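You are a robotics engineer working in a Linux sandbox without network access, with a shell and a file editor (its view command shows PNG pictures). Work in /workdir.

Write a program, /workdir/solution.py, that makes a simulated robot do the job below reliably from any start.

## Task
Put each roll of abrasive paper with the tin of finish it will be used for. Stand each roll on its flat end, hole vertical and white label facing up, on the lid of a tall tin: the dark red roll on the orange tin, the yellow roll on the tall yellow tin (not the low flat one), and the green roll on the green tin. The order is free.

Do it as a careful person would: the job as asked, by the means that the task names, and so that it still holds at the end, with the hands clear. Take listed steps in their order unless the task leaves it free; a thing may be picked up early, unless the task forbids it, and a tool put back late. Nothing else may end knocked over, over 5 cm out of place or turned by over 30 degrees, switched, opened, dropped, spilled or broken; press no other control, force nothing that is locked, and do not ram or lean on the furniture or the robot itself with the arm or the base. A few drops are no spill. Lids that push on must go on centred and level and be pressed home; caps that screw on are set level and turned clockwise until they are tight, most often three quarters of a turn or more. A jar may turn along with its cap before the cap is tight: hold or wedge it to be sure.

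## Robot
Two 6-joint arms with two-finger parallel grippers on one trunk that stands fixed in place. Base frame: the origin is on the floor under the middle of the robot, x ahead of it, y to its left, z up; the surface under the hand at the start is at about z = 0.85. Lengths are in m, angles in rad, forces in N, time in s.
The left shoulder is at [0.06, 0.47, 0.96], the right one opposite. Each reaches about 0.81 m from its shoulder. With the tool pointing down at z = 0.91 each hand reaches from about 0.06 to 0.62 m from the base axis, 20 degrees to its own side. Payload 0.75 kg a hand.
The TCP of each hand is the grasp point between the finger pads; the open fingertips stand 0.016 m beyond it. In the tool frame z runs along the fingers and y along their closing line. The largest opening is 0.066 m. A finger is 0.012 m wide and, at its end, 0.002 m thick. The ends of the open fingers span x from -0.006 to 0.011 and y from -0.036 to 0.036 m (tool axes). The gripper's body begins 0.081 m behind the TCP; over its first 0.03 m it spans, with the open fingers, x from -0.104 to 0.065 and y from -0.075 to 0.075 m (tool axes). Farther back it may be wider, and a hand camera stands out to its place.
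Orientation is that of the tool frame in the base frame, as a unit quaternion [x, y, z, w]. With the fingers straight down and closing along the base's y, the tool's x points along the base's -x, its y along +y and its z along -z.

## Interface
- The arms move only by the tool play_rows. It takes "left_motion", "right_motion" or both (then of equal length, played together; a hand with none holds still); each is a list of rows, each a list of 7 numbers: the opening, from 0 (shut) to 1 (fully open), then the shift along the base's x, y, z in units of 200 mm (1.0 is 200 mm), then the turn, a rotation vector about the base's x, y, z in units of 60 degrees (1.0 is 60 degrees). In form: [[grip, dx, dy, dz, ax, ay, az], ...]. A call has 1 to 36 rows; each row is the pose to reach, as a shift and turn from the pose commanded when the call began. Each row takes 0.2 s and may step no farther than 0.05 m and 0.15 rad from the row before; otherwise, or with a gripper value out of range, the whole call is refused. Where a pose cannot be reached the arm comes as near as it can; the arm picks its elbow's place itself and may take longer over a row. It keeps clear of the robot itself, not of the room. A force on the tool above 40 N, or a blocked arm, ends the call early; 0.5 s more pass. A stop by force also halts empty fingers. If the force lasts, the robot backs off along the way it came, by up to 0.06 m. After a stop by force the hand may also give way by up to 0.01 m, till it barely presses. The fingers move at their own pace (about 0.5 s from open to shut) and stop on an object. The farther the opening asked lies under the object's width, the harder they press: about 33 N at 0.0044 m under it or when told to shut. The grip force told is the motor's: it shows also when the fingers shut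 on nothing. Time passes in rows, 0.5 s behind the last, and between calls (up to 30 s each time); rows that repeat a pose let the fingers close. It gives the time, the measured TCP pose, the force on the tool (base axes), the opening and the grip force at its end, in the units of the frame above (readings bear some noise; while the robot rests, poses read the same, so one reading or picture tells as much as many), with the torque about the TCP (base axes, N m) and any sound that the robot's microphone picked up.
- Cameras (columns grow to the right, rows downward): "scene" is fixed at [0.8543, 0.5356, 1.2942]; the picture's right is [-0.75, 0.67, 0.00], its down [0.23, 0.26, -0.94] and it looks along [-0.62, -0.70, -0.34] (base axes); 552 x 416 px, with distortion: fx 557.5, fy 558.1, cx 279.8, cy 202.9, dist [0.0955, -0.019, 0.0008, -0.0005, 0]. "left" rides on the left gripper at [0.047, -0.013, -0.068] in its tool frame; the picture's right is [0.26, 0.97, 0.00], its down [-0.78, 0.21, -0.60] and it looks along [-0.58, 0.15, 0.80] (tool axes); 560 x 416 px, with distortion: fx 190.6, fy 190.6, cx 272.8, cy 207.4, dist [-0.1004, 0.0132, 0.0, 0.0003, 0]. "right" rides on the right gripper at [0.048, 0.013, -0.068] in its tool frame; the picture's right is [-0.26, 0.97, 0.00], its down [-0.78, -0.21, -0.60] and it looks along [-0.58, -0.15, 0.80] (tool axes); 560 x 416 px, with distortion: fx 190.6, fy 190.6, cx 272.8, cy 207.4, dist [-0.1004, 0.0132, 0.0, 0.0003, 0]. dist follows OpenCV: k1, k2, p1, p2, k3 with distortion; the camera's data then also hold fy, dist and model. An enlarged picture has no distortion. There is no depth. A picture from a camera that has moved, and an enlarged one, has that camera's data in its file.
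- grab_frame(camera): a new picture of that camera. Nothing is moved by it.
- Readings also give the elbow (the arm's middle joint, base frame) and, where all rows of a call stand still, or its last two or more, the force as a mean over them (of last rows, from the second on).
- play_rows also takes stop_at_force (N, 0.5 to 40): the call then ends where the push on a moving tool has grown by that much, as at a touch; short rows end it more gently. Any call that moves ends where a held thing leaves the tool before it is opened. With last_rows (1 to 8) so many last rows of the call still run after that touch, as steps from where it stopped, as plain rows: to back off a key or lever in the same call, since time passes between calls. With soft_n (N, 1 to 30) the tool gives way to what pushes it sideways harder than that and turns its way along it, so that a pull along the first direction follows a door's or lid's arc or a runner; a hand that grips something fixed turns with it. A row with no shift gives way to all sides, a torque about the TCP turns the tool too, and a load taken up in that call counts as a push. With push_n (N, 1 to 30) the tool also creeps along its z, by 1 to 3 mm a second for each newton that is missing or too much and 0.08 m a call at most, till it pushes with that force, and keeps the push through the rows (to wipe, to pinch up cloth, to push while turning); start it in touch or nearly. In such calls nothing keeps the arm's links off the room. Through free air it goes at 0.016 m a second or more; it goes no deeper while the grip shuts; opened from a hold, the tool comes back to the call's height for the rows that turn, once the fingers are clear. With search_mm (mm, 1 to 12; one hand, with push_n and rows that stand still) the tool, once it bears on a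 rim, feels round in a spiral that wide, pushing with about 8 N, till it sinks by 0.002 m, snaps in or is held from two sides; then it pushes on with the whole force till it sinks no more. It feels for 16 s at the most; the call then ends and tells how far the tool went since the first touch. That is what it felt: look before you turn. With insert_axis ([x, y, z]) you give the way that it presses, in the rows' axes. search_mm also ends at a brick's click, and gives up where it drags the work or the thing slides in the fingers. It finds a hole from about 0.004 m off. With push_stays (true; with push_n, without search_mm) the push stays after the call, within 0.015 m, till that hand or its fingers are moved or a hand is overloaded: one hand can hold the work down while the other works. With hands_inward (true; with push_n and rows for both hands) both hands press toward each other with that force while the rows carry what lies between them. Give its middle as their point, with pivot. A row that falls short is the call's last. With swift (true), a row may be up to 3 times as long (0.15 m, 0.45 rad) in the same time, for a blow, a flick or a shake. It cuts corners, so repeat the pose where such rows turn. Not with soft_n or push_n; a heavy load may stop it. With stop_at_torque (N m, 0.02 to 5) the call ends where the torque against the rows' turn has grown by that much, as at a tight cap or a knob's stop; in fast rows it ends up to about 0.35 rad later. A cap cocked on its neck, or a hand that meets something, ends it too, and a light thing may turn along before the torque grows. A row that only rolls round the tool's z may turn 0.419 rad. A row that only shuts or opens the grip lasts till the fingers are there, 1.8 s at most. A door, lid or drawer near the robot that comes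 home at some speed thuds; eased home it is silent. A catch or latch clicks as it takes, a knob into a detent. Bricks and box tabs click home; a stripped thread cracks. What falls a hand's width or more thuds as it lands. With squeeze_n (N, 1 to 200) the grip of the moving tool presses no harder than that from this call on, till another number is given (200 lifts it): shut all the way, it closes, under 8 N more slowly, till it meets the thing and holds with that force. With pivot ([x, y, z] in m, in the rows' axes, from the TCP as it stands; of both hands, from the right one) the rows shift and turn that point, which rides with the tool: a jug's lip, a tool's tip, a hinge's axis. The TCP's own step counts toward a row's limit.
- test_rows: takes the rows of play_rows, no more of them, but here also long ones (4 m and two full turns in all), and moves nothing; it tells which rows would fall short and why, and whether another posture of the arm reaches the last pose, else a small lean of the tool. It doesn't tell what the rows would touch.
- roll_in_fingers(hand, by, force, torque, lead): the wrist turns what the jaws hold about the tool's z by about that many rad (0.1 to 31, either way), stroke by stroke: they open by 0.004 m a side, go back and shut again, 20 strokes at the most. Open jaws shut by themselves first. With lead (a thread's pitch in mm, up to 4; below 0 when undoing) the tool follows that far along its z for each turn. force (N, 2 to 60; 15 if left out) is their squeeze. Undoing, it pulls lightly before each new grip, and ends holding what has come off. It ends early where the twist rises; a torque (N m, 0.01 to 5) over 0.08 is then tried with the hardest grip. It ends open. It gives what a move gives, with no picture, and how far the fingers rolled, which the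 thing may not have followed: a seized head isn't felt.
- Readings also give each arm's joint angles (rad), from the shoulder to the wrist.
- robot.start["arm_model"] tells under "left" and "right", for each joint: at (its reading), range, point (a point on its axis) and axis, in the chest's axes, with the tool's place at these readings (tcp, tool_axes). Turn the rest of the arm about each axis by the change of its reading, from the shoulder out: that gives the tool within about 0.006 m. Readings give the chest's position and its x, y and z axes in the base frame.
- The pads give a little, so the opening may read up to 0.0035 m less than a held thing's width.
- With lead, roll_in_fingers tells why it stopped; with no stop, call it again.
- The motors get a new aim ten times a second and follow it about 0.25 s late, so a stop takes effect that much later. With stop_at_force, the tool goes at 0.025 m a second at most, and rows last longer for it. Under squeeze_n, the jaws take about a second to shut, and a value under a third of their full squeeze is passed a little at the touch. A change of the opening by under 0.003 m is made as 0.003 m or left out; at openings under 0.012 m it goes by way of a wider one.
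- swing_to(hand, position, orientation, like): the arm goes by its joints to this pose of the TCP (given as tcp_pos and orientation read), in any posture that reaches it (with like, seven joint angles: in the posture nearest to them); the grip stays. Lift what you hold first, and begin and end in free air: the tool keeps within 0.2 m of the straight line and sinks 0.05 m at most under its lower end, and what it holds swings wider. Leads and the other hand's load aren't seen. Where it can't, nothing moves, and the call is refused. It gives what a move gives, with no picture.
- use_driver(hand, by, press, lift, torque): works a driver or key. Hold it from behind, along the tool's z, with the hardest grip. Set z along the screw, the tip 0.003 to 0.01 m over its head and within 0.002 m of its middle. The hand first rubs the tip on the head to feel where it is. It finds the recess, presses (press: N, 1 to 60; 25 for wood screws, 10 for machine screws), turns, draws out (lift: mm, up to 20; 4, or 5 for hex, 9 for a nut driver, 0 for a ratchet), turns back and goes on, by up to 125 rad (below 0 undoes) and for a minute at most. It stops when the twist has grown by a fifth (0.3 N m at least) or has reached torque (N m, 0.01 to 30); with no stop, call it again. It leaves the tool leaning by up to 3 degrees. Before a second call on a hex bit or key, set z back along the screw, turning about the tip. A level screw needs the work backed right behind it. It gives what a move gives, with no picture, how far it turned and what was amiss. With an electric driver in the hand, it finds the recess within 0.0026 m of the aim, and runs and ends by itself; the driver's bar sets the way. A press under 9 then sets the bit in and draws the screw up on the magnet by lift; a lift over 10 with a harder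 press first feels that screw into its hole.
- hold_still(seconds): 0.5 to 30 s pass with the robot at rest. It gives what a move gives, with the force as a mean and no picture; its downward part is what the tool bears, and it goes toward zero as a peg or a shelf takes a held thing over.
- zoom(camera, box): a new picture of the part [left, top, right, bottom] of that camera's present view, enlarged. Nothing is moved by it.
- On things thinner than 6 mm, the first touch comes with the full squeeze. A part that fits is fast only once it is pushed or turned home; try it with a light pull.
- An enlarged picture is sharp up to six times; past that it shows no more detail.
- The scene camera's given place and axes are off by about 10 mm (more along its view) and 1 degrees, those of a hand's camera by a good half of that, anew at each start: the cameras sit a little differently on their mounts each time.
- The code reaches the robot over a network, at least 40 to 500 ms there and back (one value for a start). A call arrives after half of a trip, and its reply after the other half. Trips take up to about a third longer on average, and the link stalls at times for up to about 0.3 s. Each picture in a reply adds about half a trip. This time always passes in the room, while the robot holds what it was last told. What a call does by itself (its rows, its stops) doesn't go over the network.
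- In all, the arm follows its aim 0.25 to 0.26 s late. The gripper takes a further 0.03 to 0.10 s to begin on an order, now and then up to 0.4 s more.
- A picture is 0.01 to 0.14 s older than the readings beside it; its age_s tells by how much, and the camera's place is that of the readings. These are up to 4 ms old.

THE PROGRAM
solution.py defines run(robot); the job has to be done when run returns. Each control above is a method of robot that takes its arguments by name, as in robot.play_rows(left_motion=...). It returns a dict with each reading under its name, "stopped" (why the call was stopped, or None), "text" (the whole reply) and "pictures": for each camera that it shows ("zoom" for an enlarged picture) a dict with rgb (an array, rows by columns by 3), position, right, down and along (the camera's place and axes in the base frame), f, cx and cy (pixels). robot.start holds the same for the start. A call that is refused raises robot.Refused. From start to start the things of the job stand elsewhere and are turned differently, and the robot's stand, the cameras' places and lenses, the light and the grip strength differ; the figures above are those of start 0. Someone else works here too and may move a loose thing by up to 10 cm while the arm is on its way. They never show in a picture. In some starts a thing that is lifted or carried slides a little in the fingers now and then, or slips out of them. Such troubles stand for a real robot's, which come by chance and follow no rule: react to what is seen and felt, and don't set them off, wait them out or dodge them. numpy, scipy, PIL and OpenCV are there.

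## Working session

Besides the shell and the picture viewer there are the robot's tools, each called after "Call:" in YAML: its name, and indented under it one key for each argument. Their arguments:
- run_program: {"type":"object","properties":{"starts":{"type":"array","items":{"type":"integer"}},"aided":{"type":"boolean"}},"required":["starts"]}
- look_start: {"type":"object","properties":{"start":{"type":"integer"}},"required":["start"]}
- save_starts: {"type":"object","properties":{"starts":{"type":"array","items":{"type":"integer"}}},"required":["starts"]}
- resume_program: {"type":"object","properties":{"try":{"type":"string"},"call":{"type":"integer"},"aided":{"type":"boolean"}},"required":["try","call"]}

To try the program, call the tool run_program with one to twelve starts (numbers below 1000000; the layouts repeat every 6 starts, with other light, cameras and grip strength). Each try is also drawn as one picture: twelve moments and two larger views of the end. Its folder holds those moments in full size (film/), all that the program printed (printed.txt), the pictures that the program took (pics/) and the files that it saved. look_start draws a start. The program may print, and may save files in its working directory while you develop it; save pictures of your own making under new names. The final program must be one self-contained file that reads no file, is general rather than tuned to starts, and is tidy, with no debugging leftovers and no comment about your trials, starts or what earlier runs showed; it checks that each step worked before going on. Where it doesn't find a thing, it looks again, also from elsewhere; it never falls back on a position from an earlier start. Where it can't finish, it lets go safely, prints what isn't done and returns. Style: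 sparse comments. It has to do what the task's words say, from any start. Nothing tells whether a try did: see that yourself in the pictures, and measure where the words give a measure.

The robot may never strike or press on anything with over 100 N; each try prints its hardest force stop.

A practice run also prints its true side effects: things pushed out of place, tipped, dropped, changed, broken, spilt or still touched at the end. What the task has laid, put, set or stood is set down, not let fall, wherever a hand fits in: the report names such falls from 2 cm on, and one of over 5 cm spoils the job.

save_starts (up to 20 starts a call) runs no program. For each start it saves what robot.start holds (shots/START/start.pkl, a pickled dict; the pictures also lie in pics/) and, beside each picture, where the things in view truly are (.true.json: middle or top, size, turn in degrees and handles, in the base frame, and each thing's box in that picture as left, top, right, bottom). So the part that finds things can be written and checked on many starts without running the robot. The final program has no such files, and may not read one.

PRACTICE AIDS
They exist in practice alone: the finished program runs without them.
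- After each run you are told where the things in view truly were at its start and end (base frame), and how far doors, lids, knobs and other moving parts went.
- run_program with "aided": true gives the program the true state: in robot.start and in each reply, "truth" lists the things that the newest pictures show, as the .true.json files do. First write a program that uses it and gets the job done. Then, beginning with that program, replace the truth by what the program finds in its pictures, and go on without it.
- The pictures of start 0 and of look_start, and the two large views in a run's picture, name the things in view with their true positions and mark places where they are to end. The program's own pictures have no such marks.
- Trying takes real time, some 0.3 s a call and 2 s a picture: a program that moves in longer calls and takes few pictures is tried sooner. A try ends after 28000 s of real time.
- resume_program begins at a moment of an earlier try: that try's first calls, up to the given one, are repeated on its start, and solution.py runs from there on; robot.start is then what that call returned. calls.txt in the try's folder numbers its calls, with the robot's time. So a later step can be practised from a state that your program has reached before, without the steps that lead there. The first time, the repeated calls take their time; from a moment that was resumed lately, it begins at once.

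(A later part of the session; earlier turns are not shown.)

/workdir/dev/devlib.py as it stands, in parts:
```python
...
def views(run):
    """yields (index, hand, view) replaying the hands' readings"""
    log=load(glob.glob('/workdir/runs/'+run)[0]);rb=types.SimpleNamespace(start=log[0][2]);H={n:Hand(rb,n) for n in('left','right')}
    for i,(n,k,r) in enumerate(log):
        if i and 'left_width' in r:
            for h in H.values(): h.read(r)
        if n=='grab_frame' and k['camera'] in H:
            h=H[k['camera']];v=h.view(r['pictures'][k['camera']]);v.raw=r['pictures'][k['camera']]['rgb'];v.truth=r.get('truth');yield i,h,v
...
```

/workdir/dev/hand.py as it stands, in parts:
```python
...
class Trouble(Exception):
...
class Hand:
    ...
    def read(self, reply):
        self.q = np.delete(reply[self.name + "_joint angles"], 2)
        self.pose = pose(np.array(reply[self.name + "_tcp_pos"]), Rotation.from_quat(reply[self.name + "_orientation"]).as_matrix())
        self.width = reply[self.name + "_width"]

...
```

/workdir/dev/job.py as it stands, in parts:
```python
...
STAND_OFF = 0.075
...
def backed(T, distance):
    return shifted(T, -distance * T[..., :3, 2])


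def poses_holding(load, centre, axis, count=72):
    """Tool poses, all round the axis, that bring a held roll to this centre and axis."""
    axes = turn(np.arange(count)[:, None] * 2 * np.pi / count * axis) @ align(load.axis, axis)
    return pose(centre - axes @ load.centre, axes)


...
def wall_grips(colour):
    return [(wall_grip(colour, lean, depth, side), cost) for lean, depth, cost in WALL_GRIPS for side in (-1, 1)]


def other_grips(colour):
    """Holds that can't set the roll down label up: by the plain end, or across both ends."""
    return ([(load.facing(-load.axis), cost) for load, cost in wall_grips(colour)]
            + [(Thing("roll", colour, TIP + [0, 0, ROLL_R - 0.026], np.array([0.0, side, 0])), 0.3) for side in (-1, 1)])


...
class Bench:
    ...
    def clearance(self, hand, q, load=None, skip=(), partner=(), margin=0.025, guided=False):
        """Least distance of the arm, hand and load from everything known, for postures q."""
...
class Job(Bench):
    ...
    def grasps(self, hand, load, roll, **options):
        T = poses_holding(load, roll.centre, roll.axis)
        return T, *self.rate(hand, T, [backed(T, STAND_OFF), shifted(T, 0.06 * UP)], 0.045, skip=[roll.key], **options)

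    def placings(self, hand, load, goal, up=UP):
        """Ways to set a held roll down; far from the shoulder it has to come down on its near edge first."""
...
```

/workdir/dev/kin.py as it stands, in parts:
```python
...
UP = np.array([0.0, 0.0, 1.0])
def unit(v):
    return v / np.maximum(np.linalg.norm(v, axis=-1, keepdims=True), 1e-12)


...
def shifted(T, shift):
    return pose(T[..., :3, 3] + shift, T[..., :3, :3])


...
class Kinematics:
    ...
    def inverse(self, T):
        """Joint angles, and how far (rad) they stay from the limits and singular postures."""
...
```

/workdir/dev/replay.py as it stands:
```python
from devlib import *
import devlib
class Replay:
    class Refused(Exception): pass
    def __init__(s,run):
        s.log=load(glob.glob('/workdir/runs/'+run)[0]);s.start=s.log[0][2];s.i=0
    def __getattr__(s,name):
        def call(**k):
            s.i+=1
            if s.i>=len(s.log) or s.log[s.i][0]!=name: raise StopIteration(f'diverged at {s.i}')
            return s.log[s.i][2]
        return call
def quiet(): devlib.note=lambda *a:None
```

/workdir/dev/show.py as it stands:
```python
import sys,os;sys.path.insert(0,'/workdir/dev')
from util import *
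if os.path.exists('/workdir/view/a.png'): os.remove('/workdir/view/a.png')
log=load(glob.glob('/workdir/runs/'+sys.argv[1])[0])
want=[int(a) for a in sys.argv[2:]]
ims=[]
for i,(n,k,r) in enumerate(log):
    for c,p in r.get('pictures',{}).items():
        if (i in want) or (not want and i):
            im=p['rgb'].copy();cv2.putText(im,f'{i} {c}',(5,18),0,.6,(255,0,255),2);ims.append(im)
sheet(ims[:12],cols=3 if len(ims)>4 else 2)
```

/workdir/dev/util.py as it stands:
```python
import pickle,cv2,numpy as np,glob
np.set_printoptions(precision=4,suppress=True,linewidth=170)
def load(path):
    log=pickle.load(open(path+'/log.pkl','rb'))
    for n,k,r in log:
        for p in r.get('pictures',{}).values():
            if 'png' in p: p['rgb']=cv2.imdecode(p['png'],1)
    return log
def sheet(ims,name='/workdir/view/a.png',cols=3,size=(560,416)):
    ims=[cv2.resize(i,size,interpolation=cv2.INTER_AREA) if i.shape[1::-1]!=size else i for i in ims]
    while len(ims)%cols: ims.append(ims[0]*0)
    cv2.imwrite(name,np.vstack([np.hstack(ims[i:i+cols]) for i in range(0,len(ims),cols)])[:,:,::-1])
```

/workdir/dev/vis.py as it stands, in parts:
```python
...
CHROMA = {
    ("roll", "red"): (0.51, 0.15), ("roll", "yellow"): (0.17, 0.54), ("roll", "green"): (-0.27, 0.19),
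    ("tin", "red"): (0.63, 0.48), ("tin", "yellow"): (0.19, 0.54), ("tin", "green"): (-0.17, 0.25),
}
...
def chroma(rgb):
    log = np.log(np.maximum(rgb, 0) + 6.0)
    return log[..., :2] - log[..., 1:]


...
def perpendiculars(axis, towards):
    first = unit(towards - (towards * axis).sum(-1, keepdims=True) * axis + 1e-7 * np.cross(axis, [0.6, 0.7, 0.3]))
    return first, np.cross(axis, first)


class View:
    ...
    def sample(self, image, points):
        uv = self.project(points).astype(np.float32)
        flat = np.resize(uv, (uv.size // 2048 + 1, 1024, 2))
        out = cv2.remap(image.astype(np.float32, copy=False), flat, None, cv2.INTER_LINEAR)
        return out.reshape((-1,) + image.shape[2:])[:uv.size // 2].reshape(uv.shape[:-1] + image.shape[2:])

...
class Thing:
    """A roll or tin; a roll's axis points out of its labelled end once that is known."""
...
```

Call:
run_program:
  starts: [0,1,2,3]
  aided: true

```text
start 0: the program ran to its end; ended at 343 s after 213 calls; force stops 0; side effects: abrasive roll was dropped, not set down; abrasive roll was dropped, not set down; picture: runs/012_start0/film.png
truly, at the start (base frame, m): abrasive roll middle [0.35, -0.245, 0.901], turned -90.0 degrees; varnish tin middle [0.502, -0.19, 0.909], turned -56.0 degrees; abrasive roll middle [0.344, 0.134, 0.899], turned -89.0 degrees; shellac tin middle [0.542, 0.175, 0.909], turned 67.0 degrees; abrasive roll middle [0.35, -0.095, 0.901], turned -90.0 degrees; hard wax oil tin middle [0.538, -0.011, 0.909], turned -168.0 degrees; battery pack middle [0.35, -0.17, 0.885], turned -90.0 degrees; tape measure middle [0.4, 0.13, 0.883], turned -90.0 degrees; oak rail middle [0.52, -0.4, 0.865], turned -97.0 degrees; middle bench drawer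 middle [0.429, -0.075, 0.695], slid to 0.0 (shut 0.0, open 0.36); glue brush middle [0.62, -0.38, 0.857], turned -90.0 degrees
truly, at the end (base frame, m): abrasive roll middle [0.503, -0.186, 0.986], turned -73.0 degrees; varnish tin middle [0.502, -0.19, 0.909], turned -56.0 degrees; abrasive roll middle [0.544, 0.181, 0.986], turned 28.0 degrees; shellac tin middle [0.542, 0.175, 0.909], turned 67.0 degrees; abrasive roll middle [0.538, -0.008, 0.986], turned -33.0 degrees; hard wax oil tin middle [0.538, -0.011, 0.909], turned -168.0 degrees; ash board middle [0.38, 0.45, 0.86], turned 0.0 degrees; battery pack middle [0.35, -0.174, 0.885], turned -90.0 degrees; oak rail middle [0.52, -0.4, 0.865], turned -97.0 degrees; right dowel middle [0.57, 0.36, 0.898], slid to 0.0 (shut 0.0, open 0.014); walnut board middle [0.33, -0.57, 0.861], turned -90.0 degrees; tape measure middle [0.4, 0.13, 0.883], turned -90.0 degrees; left dowel middle [0.57, 0.5, 0.898], slid to 0.0 (shut 0.0, open 0.014); dowelled rail middle [0.57, 0.43, 0.87], turned -90.0 degrees; glue brush middle [0.62, -0.38, 0.857], turned -90.0 degrees; wood shaving middle [0.49, -0.6, 0.852], turned -128.0 degrees
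truly, parts that move: middle bench drawer slides from 0 (shut) to 360 (open) mm: 0 at the start, 0 to 0 on the way, 0 at the end; right dowel slides from 0 (shut) to 14 (open) mm: 0 at the start, 0 to 0 on the way, 0 at the end; left dowel slides from 0 (shut) to 14 (open) mm: 0 at the start, 0 to 0 on the way, 0 at the end
cpu 29

start 1: the program ran to its end; ended at 714 s after 314 calls; force stops 0; side effects: none; picture: runs/012_start1/film.png
truly, at the start (base frame, m): abrasive roll middle [0.4, -0.145, 0.901], turned -90.0 degrees; varnish tin middle [0.557, -0.126, 0.909], turned -86.0 degrees; abrasive roll middle [0.394, 0.234, 0.899], turned -89.0 degrees; shellac tin middle [0.553, 0.286, 0.909], turned -172.0 degrees; abrasive roll middle [0.4, 0.005, 0.901], turned -90.0 degrees; hard wax oil tin middle [0.579, 0.075, 0.909], turned 32.0 degrees; battery pack middle [0.4, -0.07, 0.885], turned -90.0 degrees; tape measure middle [0.45, 0.23, 0.883], turned -90.0 degrees; oak rail middle [0.57, -0.3, 0.865], turned -97.0 degrees; walnut board middle [0.38, -0.47, 0.861], turned -90.0 degrees
truly, at the end (base frame, m): abrasive roll middle [0.558, -0.127, 0.986], turned -19.0 degrees; varnish tin middle [0.557, -0.126, 0.909], turned -86.0 degrees; abrasive roll middle [0.554, 0.287, 0.986], turned 28.0 degrees; shellac tin middle [0.553, 0.286, 0.909], turned -172.0 degrees; abrasive roll middle [0.312, -0.263, 0.868], turned -146.0 degrees; hard wax oil tin middle [0.579, 0.075, 0.909], turned 32.0 degrees; walnut board middle [0.38, -0.47, 0.861], turned -90.0 degrees; tape measure middle [0.45, 0.23, 0.883], turned -90.0 degrees; ash board middle [0.43, 0.55, 0.86], turned 0.0 degrees; oak rail middle [0.57, -0.3, 0.865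], turned -97.0 degrees; battery pack middle [0.394, -0.075, 0.885], turned -87.0 degrees; dowelled rail middle [0.62, 0.53, 0.87], turned -90.0 degrees
truly, parts that move: middle bench drawer slides from 0 (shut) to 360 (open) mm: 0 at the start, 0 to 0 on the way, 0 at the end; right dowel slides from 0 (shut) to 14 (open) mm: 0 at the start, 0 to 0 on the way, 0 at the end; left dowel slides from 0 (shut) to 14 (open) mm: 0 at the start, 0 to 0 on the way, 0 at the end
Not done: the green roll on its tin (the roll isn't as it was seen).
cpu 49

start 2: the program ran to its end; ended at 281 s after 147 calls; force stops 0; side effects: abrasive roll was dropped, not set down; abrasive roll was let fall 17 cm into its place; picture: runs/012_start2/film.png
truly, at the start (base frame, m): abrasive roll middle [0.35, -0.245, 0.901], turned -90.0 degrees; varnish tin middle [0.583, -0.201, 0.909], turned 4.0 degrees; abrasive roll middle [0.344, 0.134, 0.899], turned -89.0 degrees; shellac tin middle [0.533, 0.162, 0.909], turned -70.0 degrees; abrasive roll middle [0.35, -0.095, 0.901], turned -90.0 degrees; hard wax oil tin middle [0.502, -0.012, 0.909], turned -171.0 degrees; battery pack middle [0.35, -0.17, 0.885], turned -90.0 degrees; tape measure middle [0.4, 0.13, 0.883], turned -90.0 degrees; oak rail middle [0.52, -0.4, 0.865], turned -97.0 degrees; middle bench drawer middle [0.429, -0.075, 0.695], slid to 0.0 (shut 0.0, open 0.36); ash board middle [0.38, 0.45, 0.86], turned 0.0 degrees; glue brush middle [0.62, -0.38, 0.857], turned -90.0 degrees; right dowel middle [0.57, 0.36, 0.898], slid to 0.0 (shut 0.0, open 0.014)
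truly, at the end (base frame, m): abrasive roll middle [0.427, -0.192, 0.868], turned 179.0 degrees; varnish tin middle [0.583, -0.201, 0.909], turned 4.0 degrees; abrasive roll middle [0.532, 0.161, 0.986], turned 164.0 degrees; shellac tin middle [0.533, 0.162, 0.909], turned -70.0 degrees; abrasive roll middle [0.502, -0.014, 0.986], turned 179.0 degrees; hard wax oil tin middle [0.502, -0.012, 0.909], turned -171.0 degrees; ash board middle [0.38, 0.45, 0.86], turned 0.0 degrees; battery pack middle [0.349, -0.17, 0.885], turned -91.0 degrees; oak rail middle [0.52, -0.4, 0.865], turned -97.0 degrees; right dowel middle [0.57, 0.36, 0.898], slid to 0.0 (shut 0.0, open 0.014); walnut board middle [0.33, -0.57, 0.861], turned -90.0 degrees; tape measure middle [0.402, 0.13, 0.883], turned -91.0 degrees; ash offcut middle [0.265, 0.59, 0.862], turned -60.0 degrees; left dowel middle [0.57, 0.5, 0.898], slid to 0.0 (shut 0.0, open 0.014); dowelled rail middle [0.57, 0.43, 0.87], turned -90.0 degrees; walnut offcut middle [0.33, 0.62, 0.862], turned -90.0 degrees
truly, parts that move: middle bench drawer slides from 0 (shut) to 360 (open) mm: 0 at the start, 0 to 0 on the way, 0 at the end; right dowel slides from 0 (shut) to 14 (open) mm: 0 at the start, 0 to 0 on the way, 0 at the end; left dowel slides from 0 (shut) to 14 (open) mm: 0 at the start, 0 to 0 on the way, 0 at the end
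Not done: the red roll on its tin (the roll or its tin is out of reach).
cpu 23

start 3: the program ran to its end; ended at 506 s after 271 calls; force stops 0; side effects: abrasive roll on the floor; abrasive roll was dropped, not set down; abrasive roll was dropped, not set down; picture: runs/012_start3/film.png
truly, at the start (base frame, m): abrasive roll middle [0.4, -0.195, 0.901], turned -90.0 degrees; varnish tin middle [0.599, -0.148, 0.909], turned -126.0 degrees; abrasive roll middle [0.394, 0.184, 0.899], turned -89.0 degrees; shellac tin middle [0.546, 0.261, 0.909], turned -102.0 degrees; abrasive roll middle [0.4, -0.045, 0.901], turned -90.0 degrees; hard wax oil tin middle [0.628, 0.025, 0.909], turned -179.0 degrees; battery pack middle [0.4, -0.12, 0.885], turned -90.0 degrees; tape measure middle [0.45, 0.18, 0.883], turned -90.0 degrees; oak rail middle [0.57, -0.35, 0.865], turned -97.0 degrees
truly, at the end (base frame, m): abrasive roll middle [0.598, -0.149, 0.986], turned -145.0 degrees; varnish tin middle [0.599, -0.148, 0.909], turned -126.0 degrees; shellac tin middle [0.546, 0.261, 0.909], turned -102.0 degrees; abrasive roll middle [0.627, 0.031, 0.986], turned -157.0 degrees; hard wax oil tin middle [0.628, 0.025, 0.909], turned -179.0 degrees; ash board middle [0.43, 0.5, 0.86], turned 0.0 degrees; walnut board middle [0.38, -0.52, 0.861], turned -90.0 degrees; tape measure middle [0.45, 0.18, 0.883], turned -90.0 degrees; battery pack middle [0.4, -0.119, 0.885], turned -90.0 degrees; oak rail middle [0.573, -0.35, 0.865], turned -99.0 degrees; right dowel middle [0.62, 0.41, 0.898], slid to 0.0 (shut 0.0, open 0.014); ash offcut middle [0.315, 0.64, 0.862], turned -60.0 degrees; dowelled rail middle [0.62, 0.48, 0.87], turned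 -90.0 degrees; walnut offcut middle [0.38, 0.67, 0.862], turned -90.0 degrees; left dowel middle [0.62, 0.55, 0.898], slid to 0.0 (shut 0.0, open 0.014)
truly, parts that move: right dowel slides from 0 (shut) to 14 (open) mm: 0 at the start, 0 to 0 on the way, 0 at the end; left dowel slides from 0 (shut) to 14 (open) mm: 0 at the start, 0 to 0 on the way, 0 at the end; middle bench drawer slides from 0 (shut) to 360 (open) mm: 0 at the start, 0 to 0 on the way, 0 at the end
Not done: the yellow roll on its tin (the roll or its tin was not found).
cpu 45
```

```bash
cd /workdir && for s in 0 1 2 3; do echo == $s; grep -E "plan|TROUBLE|NOTE|hand over|deliver|result" runs/012_start$s/out.txt | sed 's/  */ /g' | cut -c1-135; done
```

```text
== 0
[6] plan green left cost 1.56 load [-0.008 0.036 0.019] [ 0.52 0. -0.85] [ 1.13 0.48 1.23 0.03 0.99 -0.67] [] 0.97
[22] NOTE dropped green 0.18 [ 0.353 -0.054 1.04 ] 0.0
[22] TROUBLE bring ('green',) test drop
[29] plan green right cost 1.94 load [-0.006 -0.036 0.018] [ 0.42 0. -0.91] [ 1.17 0.51 1.25 -0.36 1.6 -1.03] [] 0.94
[40] deliver 0.88 0.66
[58] result green [-1.9 3. 0. ] 2 [-0.03 -0.01 1. ] True
[60] plan red right cost 0.19 load [-0.004 -0.036 0.016] [ 0.3 0. -0.96] [ 0.16 -0.09 2.11 0.75 1.28 -1.17] [] 0.94
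[74] NOTE dropped red 0.22 [ 0.37 -0.244 1.05 ] 0.0
[74] TROUBLE bring ('red',) test drop
[83] plan red right cost 14.04 load [-0.004 0.036 0.016] [-0.3 -0. 0.96] [0.26 0.19 1.71 0.13 1.5 0.47] ['right'] 0.94
[94] hand over 1.64 [0.58 0.45 1.51 1.88 1.33 1.98] [ 0.65 -0.03 1.75 1.24 0.72 -0.73] [0.387 0.005 1.123]
[110] deliver inf 0.0
[148] plan red right cost 0.14 load [-0.004 -0.036 0.016] [ 0.3 0. -0.96] [ 1.23 0.54 1.16 -0.25 1.57 -1.06] [] 0.94
[160] deliver 0.0 0.0
[176] result red [ 0.1 3.8 -0. ] 2 [-0.01 -0.01 1. ] True
[176] plan yellow left cost 0.18 load [-0.004 -0.036 0.016] [ 0.3 0. -0.96] [ 1.13 -0.04 2.03 -0.62 0.97 1.21] [] 0.97
[186] deliver 0.0 0.0
[205] result yellow [6.7 6.5 0. ] -6 [-0. -0.05 1. ] True
[207] result green [2.5 0.7 0. ] 1 [ 0.04 -0.03 1. ] True
[209] result red [-1. 5.5 0. ] 1 [-0.01 0.02 1. ] True
[211] result yellow [1.6 5.6 0. ] 3 [-0. -0.01 1. ] True
== 1
[6] plan green left cost 1.02 load [-0.008 0.036 0.019] [ 0.52 0. -0.85] [ 0.92 0.25 1.59 0.13 0.88 -0.99] [] 0.98
[21] NOTE dropped green 0.7 [0.502 0.043 1.07 ] 0.0
[21] TROUBLE bring ('green',) test drop
[28] plan green right cost 10.55 load [-0.008 0.036 0.019] [-0.52 -0. 0.85] [ 1.04 0.58 1.17 -0.37 0.96 -2.38] ['left'] 0.98
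[43] hand over 0.89 [ 0.82 0.49 1.03 0.67 0.68 -1.39] [ 0.25 0.46 1.26 1.47 1.73 -0.32] [0.416 0.099 1.136]
[47] TROUBLE bring ('green',) the roll isn't as it was seen
[49] hand over 0.68 [ 0.82 0.49 1.03 0.66 0.68 -1.39] [ 0.25 0.46 1.26 1.47 1.73 -0.32] [0.416 0.099 1.136]
[52] TROUBLE bring ('green',) the roll isn't as it was seen
[54] hand over 0.69 [ 0.82 0.49 1.03 0.66 0.68 -1.39] [ 0.25 0.46 1.26 1.47 1.73 -0.32] [0.416 0.099 1.136]
[57] TROUBLE bring ('green',) the roll isn't as it was seen
[59] hand over 0.69 [ 0.82 0.49 1.03 0.66 0.68 -1.39] [ 0.25 0.46 1.26 1.47 1.73 -0.32] [0.416 0.099 1.136]
[62] TROUBLE bring ('green',) the roll isn't as it was seen
[64] hand over 0.69 [ 0.82 0.49 1.03 0.66 0.68 -1.39] [ 0.25 0.46 1.26 1.47 1.73 -0.32] [0.416 0.099 1.136]
[67] TROUBLE bring ('green',) the roll isn't as it was seen
[71] TROUBLE put_aside (<<run_path>.Hand object at 0x7f7c7832b890>,) no free place on the bench
[81] plan red right cost 0.36 load [-0.006 -0.036 0.018] [ 0.42 0. -0.91] [ 0.55 -0.05 1.96 0.45 0.97 -1.38] [] 0.98
[95] NOTE dropped red 0.04 [ 0.405 -0.147 0.987] 0.0
[95] TROUBLE bring ('red',) test drop
[102] plan red right cost 0.35 load [-0.006 -0.036 0.018] [ 0.42 0. -0.91] [ 0.44 0.11 1.83 0.61 1.11 -1.55] [] 0.98
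[113] deliver 0.0 0.0
[134] result red [-0.2 0.5 -0. ] 0 [-0.01 0.02 1. ] True
[134] plan yellow left cost 0.18 load [-0.004 -0.036 0.016] [ 0.3 0. -0.96] [ 0.84 -0.18 2.15 -0.57 0.89 0.71] [] 0.98
[144] deliver 0.0 0.0
[163] result yellow [1. 1.5 0. ] -1 [0.01 0. 1. ] True
[165] result red [ 0.2 -0.3 0. ] -2 [-0.01 -0. 1. ] True
[167] result yellow [1.5 1.1 0. ] -4 [ 0. -0. 1.] True
[172] plan green right cost 10.11 load [-0.004 -0.036 0.016] [-0.3 -0. 0.96] [ 1.22 0.65 0.97 -0.24 1.36 -2.13] ['left'] 0.98
[185] hand over 1.75 [ 0.77 0.5 1.15 1.29 0.94 -0.97] [ 0.47 -0.17 2.26 2.19 0.88 2.2 ] [0.412 0.099 1.136]
[191] TROUBLE bring ('green',) the roll isn't as it was seen
[194] hand over 1.44 [ 0.77 0.5 1.16 1.3 0.94 -0.97] [ 0.47 -0.17 2.26 2.19 0.88 2.2 ] [0.412 0.099 1.136]
[198] TROUBLE bring ('green',) the roll isn't as it was seen
[201] hand over 1.45 [ 0.77 0.5 1.16 1.31 0.94 -0.97] [ 0.47 -0.17 2.26 2.19 0.88 2.2 ] [0.412 0.099 1.136]
[205] TROUBLE bring ('green',) the roll isn't as it was seen
[208] hand over 1.45 [ 0.77 0.5 1.16 1.32 0.94 -0.97] [ 0.47 -0.17 2.26 2.19 0.88 2.2 ] [0.412 0.099 1.136]
[212] TROUBLE bring ('green',) the roll isn't as it was seen
[215] hand over 1.46 [ 0.77 0.5 1.16 1.32 0.94 -0.98] [ 0.47 -0.17 2.26 2.19 0.88 2.2 ] [0.412 0.099 1.136]
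[220] TROUBLE bring ('green',) the roll isn't as it was seen
[223] hand over 1.45 [ 0.77 0.5 1.16 1.33 0.94 -0.98] [ 0.47 -0.17 2.26 2.19 0.88 2.2 ] [0.412 0.099 1.136]
[227] TROUBLE bring ('green',) the roll isn't as it was seen
[230] TROUBLE put_aside (<<run_path>.Hand object at 0x7f7c7832b890>,) no free place on the bench
[238] result red [ 0.6 -2. 0. ] 2 [ 0.01 -0.02 1. ] True
[240] result yellow [1.5 0.9 0. ] -3 [0. 0. 1.] True
[246] plan green right cost 8.92 load [-0.004 -0.036 0.016] [-0.3 -0. 0.96] [ 0.88 0.14 1.79 -0.08 1.49 -0.35] ['left'] 0.98
[257] hand over 1.64 [ 0.77 0.49 1.15 1.28 0.94 -0.95] [ 0.47 -0.17 2.26 2.19 0.88 2.2 ] [0.412 0.099 1.136]
[262] TROUBLE bring ('green',) the roll isn't as it was seen
[265] hand over 1.39 [ 0.77 0.49 1.15 1.29 0.94 -0.96] [ 0.47 -0.17 2.26 2.19 0.88 2.2 ] [0.412 0.099 1.136]
[269] TROUBLE bring ('green',) the roll isn't as it was seen
[272] hand over 1.38 [ 0.77 0.49 1.16 1.3 0.94 -0.97] [ 0.47 -0.17 2.26 2.19 0.88 2.2 ] [0.412 0.099 1.136]
[277] TROUBLE bring ('green',) the roll isn't as it was seen
[280] hand over 1.39 [ 0.77 0.49 1.16 1.32 0.94 -0.97] [ 0.47 -0.17 2.26 2.19 0.88 2.2 ] [0.412 0.099 1.136]
[284] TROUBLE bring ('green',) the roll isn't as it was seen
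[287] hand over 1.39 [ 0.77 0.49 1.17 1.33 0.93 -0.98] [ 0.47 -0.17 2.26 2.19 0.88 2.2 ] [0.412 0.099 1.136]
[292] TROUBLE bring ('green',) the roll isn't as it was seen
[295] hand over 1.4 [ 0.77 0.49 1.18 1.34 0.93 -0.98] [ 0.47 -0.17 2.26 2.19 0.88 2.2 ] [0.412 0.099 1.136]
[299] TROUBLE bring ('green',) the roll isn't as it was seen
[302] TROUBLE put_aside (<<run_path>.Hand object at 0x7f7c7832b890>,) no free place on the bench
[310] result red [ 0.7 -2. 0. ] 2 [ 0.01 -0.02 1. ] True
[312] result yellow [ 0.9 1.4 -0. ] 0 [0.01 0. 1. ] True
== 2
[6] plan green left cost 1.26 load [-0.008 0.036 0.019] [ 0.52 0. -0.85] [ 1.1 0.51 1.18 0.08 1.04 -0.68] [] 0.99
[19] deliver 0.66 0.21
[37] result green [-0.7 -3.2 0. ] 1 [-0. -0.02 1. ] True
[39] plan red right cost 0.35 load [-0.006 -0.036 0.018] [ 0.42 0. -0.91] [ 0.3 -0.11 2.02 0.55 1.27 -1.11] [] 0.94
[52] NOTE dropped red 0.74 [ 0.503 -0.212 1.041] 0.0
[52] TROUBLE bring ('red',) test drop
[59] TROUBLE bring ('red',) the roll or its tin is out of reach
[59] plan yellow left cost 0.19 load [-0.004 -0.036 0.016] [ 0.3 0. -0.96] [ 1.11 -0.06 2.04 -0.59 0.94 1.33] [] 0.99
[73] NOTE dropped yellow 0.36 [0.392 0.132 1.049] 0.0
[73] TROUBLE bring ('yellow',) test drop
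[78] plan yellow right cost 8.78 load [-0.004 -0.036 0.016] [-0.3 -0. 0.96] [ 1.25 0.58 1.14 -0.19 1.08 -2.31] ['left'] 0.94
[93] hand over 1.68 [ 0.77 0.5 1.15 1.28 0.94 -0.96] [ 0.47 -0.17 2.26 2.19 0.88 2.2 ] [0.412 0.099 1.136]
[110] deliver 0.0 0.0
[126] result yellow [2.2 1.6 0. ] -4 [-0.02 -0.02 1. ] True
[128] result green [ 1.3 -0.8 -0. ] 2 [0.03 0.01 1. ] True
[130] result yellow [2.1 1.6 0. ] -5 [-0.02 -0.02 1. ] True
[134] TROUBLE bring ('red',) the roll or its tin is out of reach
[136] result green [ 0.4 -1.4 0. ] 2 [-0. -0.01 1. ] True
[138] result yellow [-0.4 -0.5 0. ] 3 [ 0.01 -0.01 1. ] True
[141] TROUBLE bring ('red',) the roll or its tin is out of reach
[143] result green [-0.4 -1.3 -0. ] 2 [0.01 0. 1. ] True
[145] result yellow [2.3 1.8 0. ] -7 [-0.02 -0.02 1. ] True
== 3
[8] plan green left cost 2.23 load [-0.008 0.036 0.019] [ 0.52 0. -0.85] [ 1. 0.33 1.47 0. 0.85 -0.93] [] 0.94
[19] deliver 1.59 1.63
[39] result green [-4.1 9.1 0. ] -5 [-0.05 0.01 1. ] True
[39] plan red right cost 0.73 load [-0.008 -0.036 0.019] [ 0.52 0. -0.85] [ 0.5 -0.06 2. 0.33 0.92 -1.51] [] 0.98
[53] NOTE dropped red 0.35 [ 0.433 -0.173 1.051] 0.0
[53] TROUBLE bring ('red',) test drop
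[60] plan red right cost 14.07 load [-0.004 0.036 0.016] [-0.3 -0. 0.96] [0.28 0.44 1.32 0.23 1.5 1.07] ['right'] 0.98
[72] hand over 1.76 [0.58 0.43 1.48 1.84 1.25 2.29] [ 0.65 -0.03 1.75 1.23 0.72 -0.73] [0.387 0.005 1.123]
[89] deliver inf 0.0
[109] plan red right cost 1.55 load [-0.004 -0.036 0.016] [ 0.3 0. -0.96] [ 1.26 0.52 1.22 -0.32 1.42 -1.46] [] 0.98
[123] deliver 0.88 0.13
[141] result red [-0.3 -0.1 0. ] 1 [0.02 0. 1. ] True
[141] plan yellow left cost 0.15 load [-0.004 -0.036 0.016] [ 0.3 0. -0.96] [ 0.94 -0.07 2.01 -0.56 0.97 0.91] [] 0.94
[154] NOTE dropped yellow 0.57 [0.469 0.218 1.045] 0.0
[154] TROUBLE bring ('yellow',) test drop
[188] TROUBLE bring ('yellow',) the roll or its tin was not found
[190] result green [-2.9 9.3 0. ] -5 [-0.03 0.02 1. ] True
[192] result red [-2.3 0.6 0. ] -2 [-0.02 0.01 1. ] True
[229] TROUBLE bring ('yellow',) the roll or its tin was not found
[231] result green [-0.1 7.5 0. ] 0 [0.02 0.01 1. ] True
[233] result red [-0.5 -0.9 -0. ] 2 [ 0.01 -0.01 1. ] True
[264] TROUBLE bring ('yellow',) the roll or its tin was not found
[266] result green [-0.1 7. 0. ] 1 [0.01 0. 1. ] True
[268] result red [-1.9 0.5 0. ] 1 [-0.01 0.02 1. ] True
```

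```bash
cd /workdir && sed -n '/^\[43\]/,/^\[52\]/p' runs/012_start1/out.txt | sed 's/  */ /g'| cut -c1-130 | head -12; sed -n '/^\[188\]/,/^\[198\]/p' runs/012_start1/out.txt | sed 's/  */ /g'| cut -c1-130|head; echo; sed -n '/^\[55\]/,/^\[59\] TROU/p' runs/012_start2/out.txt | grep -v "tin'" | sed 's/  */ /g'| cut -c1-130;  sed -n '/^\[93\]/,/^\[126\]/p' runs/012_start2/out.txt | grep -v "find" | sed 's/  */ /g'| cut -c1-130; python3 dev/show.py 012_start1 47 52 191 198 71 230
```

```text
[43] in hand 0.9 width 0.0252 moved [2. 0.2 1.1] 0.7
[43] hand over 0.89 [ 0.82 0.49 1.03 0.67 0.68 -1.39] [ 0.25 0.46 1.26 1.47 1.73 -0.32] [0.416 0.099 1.136]
[45] in hand 0.87 width 0.0252 moved [ 0. 0. -0.1] 0.3
[47] pick look 0.35 [0.4237 0.0814 1.0909] [ 0.007 0.996 -0.085] label 1.0
[47] TROUBLE bring ('green',) the roll isn't as it was seen
[49] hand over 0.68 [ 0.82 0.49 1.03 0.66 0.68 -1.39] [ 0.25 0.46 1.26 1.47 1.73 -0.32] [0.416 0.099 1.136]
[50] in hand 0.91 width 0.0252 moved [ 0.1 -0. -0. ] 0.1
[52] pick look 0.35 [0.4244 0.0813 1.0878] [ 0.01 0.996 -0.087] label 1.0
[188] in hand 0.86 width 0.0255 moved [ 0.1 -0.2 0.2] 0.4
[191] pick look 0.0 [0. 0. 0.] [-0. -0. -1.] label None
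[191] TROUBLE bring ('green',) the roll isn't as it was seen
[194] hand over 1.44 [ 0.77 0.5 1.16 1.3 0.94 -0.97] [ 0.47 -0.17 2.26 2.19 0.88 2.2 ] [0.412 0.099 1.136]
[195] in hand 0.87 width 0.0255 moved [0.1 0.1 0. ] 0.2
[198] pick look 0.0 [0. 0. 0.] [-0. -0. -1.] label None

[93] in hand 0.9 width 0.0255 moved [ 1.6 -0.7 -0.5] 0.7
[93] hand over 1.68 [ 0.77 0.5 1.15 1.28 0.94 -0.96] [ 0.47 -0.17 2.26 2.19 0.88 2.2 ] [0.412 0.099 1.136]
[96] in hand 0.93 width 0.0254 moved [0.1 0.1 0.1] 0.5
[99] pick look 0.86 [0.4145 0.0746 1.0912] [ 0.019 1. -0.01 ] label None
[100] at [ 0.7 -1.5 -35. ]
[101] pick look 0.84 [0.4156 0.0749 1.0927] [ 0.024 1. -0.004] label None
[102] at [ -0. -1.7 -12.5]
[103] pick look 0.84 [0.4158 0.0755 1.0943] [ 0.03 0.999 -0.014] label 1.0
[105] at [-0.6 -1.2 1.4]
[106] width 0.0249
[110] in hand 0.9 width 0.0249 moved [ 2.7 -0.2 0.1] 0.7
[110] deliver 0.0 0.0
[112] in hand 0.96 width 0.0248 moved [-0. -0.1 -0. ] 0.3
[114] held 0.7 [ 2.1 -2.3 3.1] [-0.008 0.042 0.999] [ 0.005 -0.008 1. ]
[114] place height 51.2 miss 35.5 tilt 0.0 [0.39 0.52 0.9 0.4 1.6 1.88]
[117] in hand 0.95 width 0.0248 moved [ 0.1 -0. 0. ] 0.1
[118] held 0.74 [ 1.1 -2.8 3. ] [-0.002 -0.003 1. ] [ 0.011 -0.051 0.999]
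[118] place height 8.5 miss 2.1 tilt 0.2 [0.47 0.5 1.06 0.35 1.45 1.94]
[120] in hand 0.94 width 0.0248 moved [ 0.1 -0. -0.1] 0.6
[121] held 0.74 [ 2.4 -2.2 2.3] [-0.003 0.005 1. ] [ 0.004 -0.046 0.999]
[121] place height -0.4 miss 0.2 tilt 0.3 [0.47 0.5 1.09 0.36 1.41 1.93]
```

View /workdir/view/a.png

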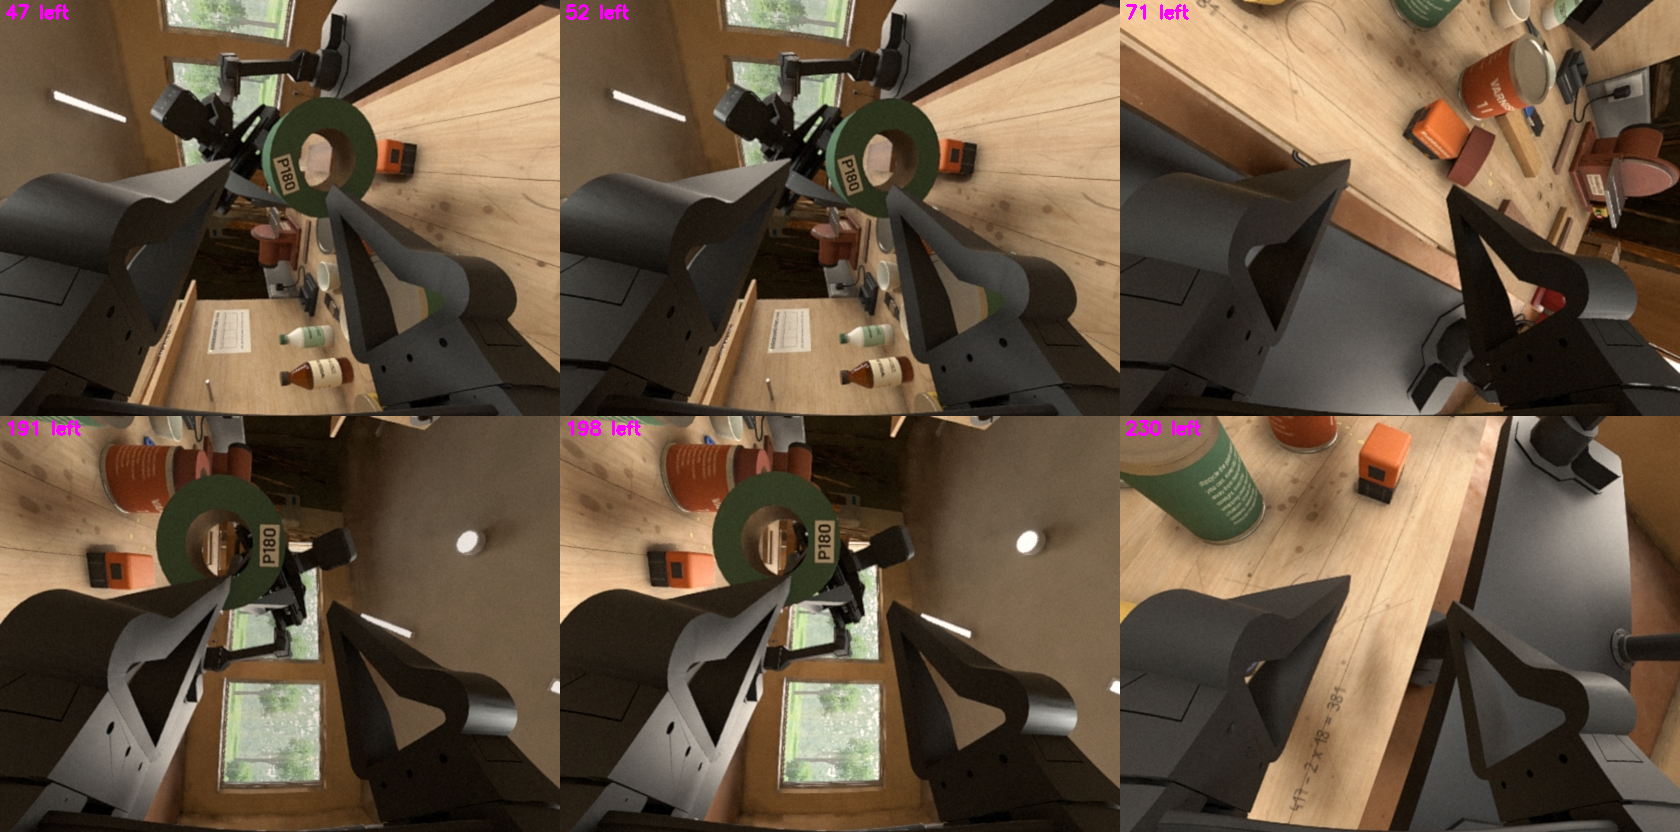

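```bash
cd /workdir && cat > /tmp/e.py <<'EOF'
import sys;sys.path.insert(0,'/workdir/dev')
from replay import *
import re
quiet()
for run in sorted(glob.glob('/workdir/runs/012*')):
    run=run.split('/')[-1];L=open(f'/workdir/runs/{run}/out.txt').read().splitlines();want={};col=None;ho=False
    for l in L:
        m=re.match(r'\[(\d+)\] plan (\w+)',l)
        if m: col=m[2];ho=False
        if 'hand over' in l: ho=True
        m=re.match(r'\[(\d+)\]\s+pick look ([\d.]+) \[(.*?)\] \[(.*?)\]',l)
        if m and ho and len([k for k in want if k>int(m[1])-30])<2:
            c=np.array(m[3].split(),float);a=np.array(m[4].split(),float)
            if c[2]<.1: c=np.array([.415,.075,1.092]);a=np.array([0,1.,0])
            want[int(m[1])]=Thing('roll',col,c,unit(a),float(m[2]))
    for i,h,v in views(run):
        if i in want:
            t=want[i];a,b=perpendiculars(t.axis,UP);an=np.arange(40)[:,None]*np.pi/20
            p=t.centre+.018*t.axis+.038*(np.cos(an)*a+np.sin(an)*b);rgb=v.sample(v.rgb,p)[v.sample(v.free,p)>.99]
            print(run,i,t.colour,t.score,np.median(rgb,0).round(),(np.median(chroma(rgb),0)-CHROMA[t.key]).round(2),'image mean',v.rgb.mean().round())
EOF
python3 /tmp/e.py;  grep -E "^\[(5[3-9])\]" runs/012_start2/out.txt | grep -v "tin'" | sed 's/  */ /g'| cut -c1-130; python3 dev/show.py 012_start2 57 59
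```

```text
012_start0 98 red 0.8 [73. 41. 32.] [0.02 0.05] image mean 66.0
012_start0 100 red 0.87 [64. 36. 28.] [0.03 0.06] image mean 58.0
012_start1 47 green 0.35 [45. 50. 28.] [0.17 0.29] image mean 85.0
012_start1 52 green 0.35 [44. 49. 27.] [0.18 0.3 ] image mean 84.0
012_start1 191 green 0.0 [44. 49. 29.] [0.17 0.28] image mean 68.0
012_start1 198 green 0.0 [52. 57. 34.] [0.19 0.26] image mean 77.0
012_start1 227 green 0.0 [47. 54. 32.] [0.16 0.28] image mean 73.0
012_start1 262 green 0.0 [49. 55. 32.] [0.16 0.28] image mean 75.0
012_start1 269 green 0.0 [42. 48. 27.] [0.15 0.29] image mean 67.0
012_start1 292 green 0.0 [48. 54. 31.] [0.17 0.29] image mean 73.0
012_start1 299 green 0.0 [44. 49. 28.] [0.17 0.29] image mean 68.0
012_start2 99 yellow 0.86 [102.  77.  36.] [0.09 0.14] image mean 78.0
012_start2 101 yellow 0.84 [103.  78.  37.] [0.08 0.14] image mean 78.0
012_start3 76 red 0.9 [113.  60.  47.] [0.07 0.06] image mean 94.0
012_start3 78 red 0.88 [111.  60.  47.] [0.07 0.07] image mean 88.0
[57] find ('roll', 'red') 0.79 [ 0.432 -0.186 0.857] [ 0.01 -0.03 1. ]
[59] find ('roll', 'red') 0.89 [ 0.426 -0.192 0.865] [-0. -0.02 -1. ]
[59] TROUBLE bring ('red',) the roll or its tin is out of reach
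[59] plan yellow left cost 0.19 load [-0.004 -0.036 0.016] [ 0.3 0. -0.96] [ 1.11 -0.06 2.04 -0.59 0.94 1.33] [] 0.99
```

View /workdir/view/a.png

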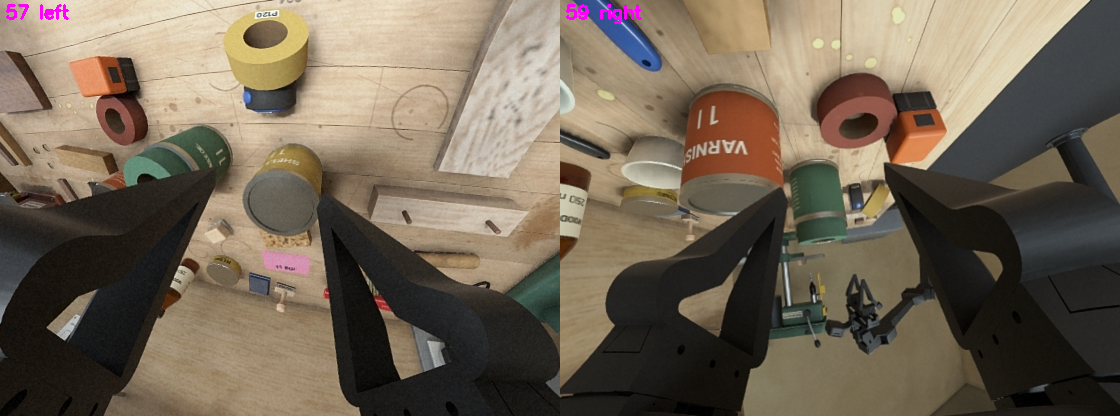

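```bash
cd /workdir && cat > /tmp/e.py <<'EOF'
import sys;sys.path.insert(0,'/workdir/dev')
from replay import *
quiet()
class J(Job):
    def plan(self,roll,goal):
        r=Job.plan(self,roll,goal)
        if r is None:
            print(roll.centre,roll.axis,self.props,{k:t.centre for k,t in self.things.items()})
            pickle.dump((roll,goal,self.props,self.things),open('/tmp/state.pkl','wb')) if 0 else None
            for hand in self.hands:
                print(hand.name,'reach',min(self.placings(hand,l,goal)[2].min() for l,_ in wall_grips('red')))
                for load,_ in other_grips('red'):
                    T=poses_holding(load,roll.centre,roll.axis)
                    q,sl=hand.kin.inverse(np.stack([T,backed(T,STAND_OFF),shifted(T,.06*UP)]));ok=sl.min(0)>.05
                    gap=self.clearance(hand,q[:,ok],guided=True,skip=[roll.key]).min(0) if ok.any() else np.array([-9])
                    print(load.axis.round(2),ok.sum(),gap.max().round(3),self.grasps(hand,load,roll)[2].min())
            raise SystemExit
        return r
    def deliver(self,hand):
        if hand.load.colour=='red':
            while self.robot.i<52: r=self.robot.log[self.robot.i+1][2];self.robot.i+=1
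            for h in self.hands: h.read(r)
            raise Trouble('x')
        Job.deliver(self,hand)
J(Replay('012_start2')).run()
EOF
python3 /tmp/e.py
```

```text
[ 0.4254 -0.1915  0.8681] [-0.0094 -0.0155 -0.9998] [(array([0.4196, 0.1308, 0.885 ]), array([0., 0., 1.]), 0.04, 0.07), (array([ 0.3949, -0.1751,  0.885 ]), array([0., 0., 1.]), 0.04, 0.07)] {('tin', 'green'): array([ 0.5029, -0.0091,  0.909 ]), ('tin', 'yellow'): array([0.5436, 0.1669, 0.909 ]), ('roll', 'yellow'): array([0.3519, 0.1368, 0.8989]), ('tin', 'red'): array([ 0.5819, -0.2021,  0.909 ]), ('roll', 'green'): array([ 0.5051, -0.0091,  0.9859]), ('roll', 'red'): array([ 0.4254, -0.1915,  0.8681])}
left reach inf
[-0. -0.  1.] 0 -9 inf
[-0. -0.  1.] 0 -9 inf
[-0.3  -0.    0.96] 0 -9 inf
[-0.3  -0.    0.96] 0 -9 inf
[-0.42 -0.    0.91] 0 -9 inf
[-0.42 -0.    0.91] 0 -9 inf
[-0.52 -0.    0.85] 0 -9 inf
[-0.52 -0.    0.85] 0 -9 inf
[ 0.39 -0.    0.92] 0 -9 inf
[ 0.39 -0.    0.92] 0 -9 inf
[ 0. -1.  0.] 10 -0.1 inf
[0. 1. 0.] 9 -0.1 inf
right reach 0.0
[-0. -0.  1.] 69 -0.047 inf
[-0. -0.  1.] 69 -0.047 inf
[-0.3  -0.    0.96] 70 -0.045 inf
[-0.3  -0.    0.96] 70 -0.045 inf
[-0.42 -0.    0.91] 53 -0.045 inf
[-0.42 -0.    0.91] 53 -0.044 inf
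[-0.52 -0.    0.85] 50 -0.049 inf
[-0.52 -0.    0.85] 49 -0.042 inf
[ 0.39 -0.    0.92] 58 -0.044 inf
[ 0.39 -0.    0.92] 58 -0.044 inf
[ 0. -1.  0.] 34 -0.096 inf
[0. 1. 0.] 34 -0.096 inf
```

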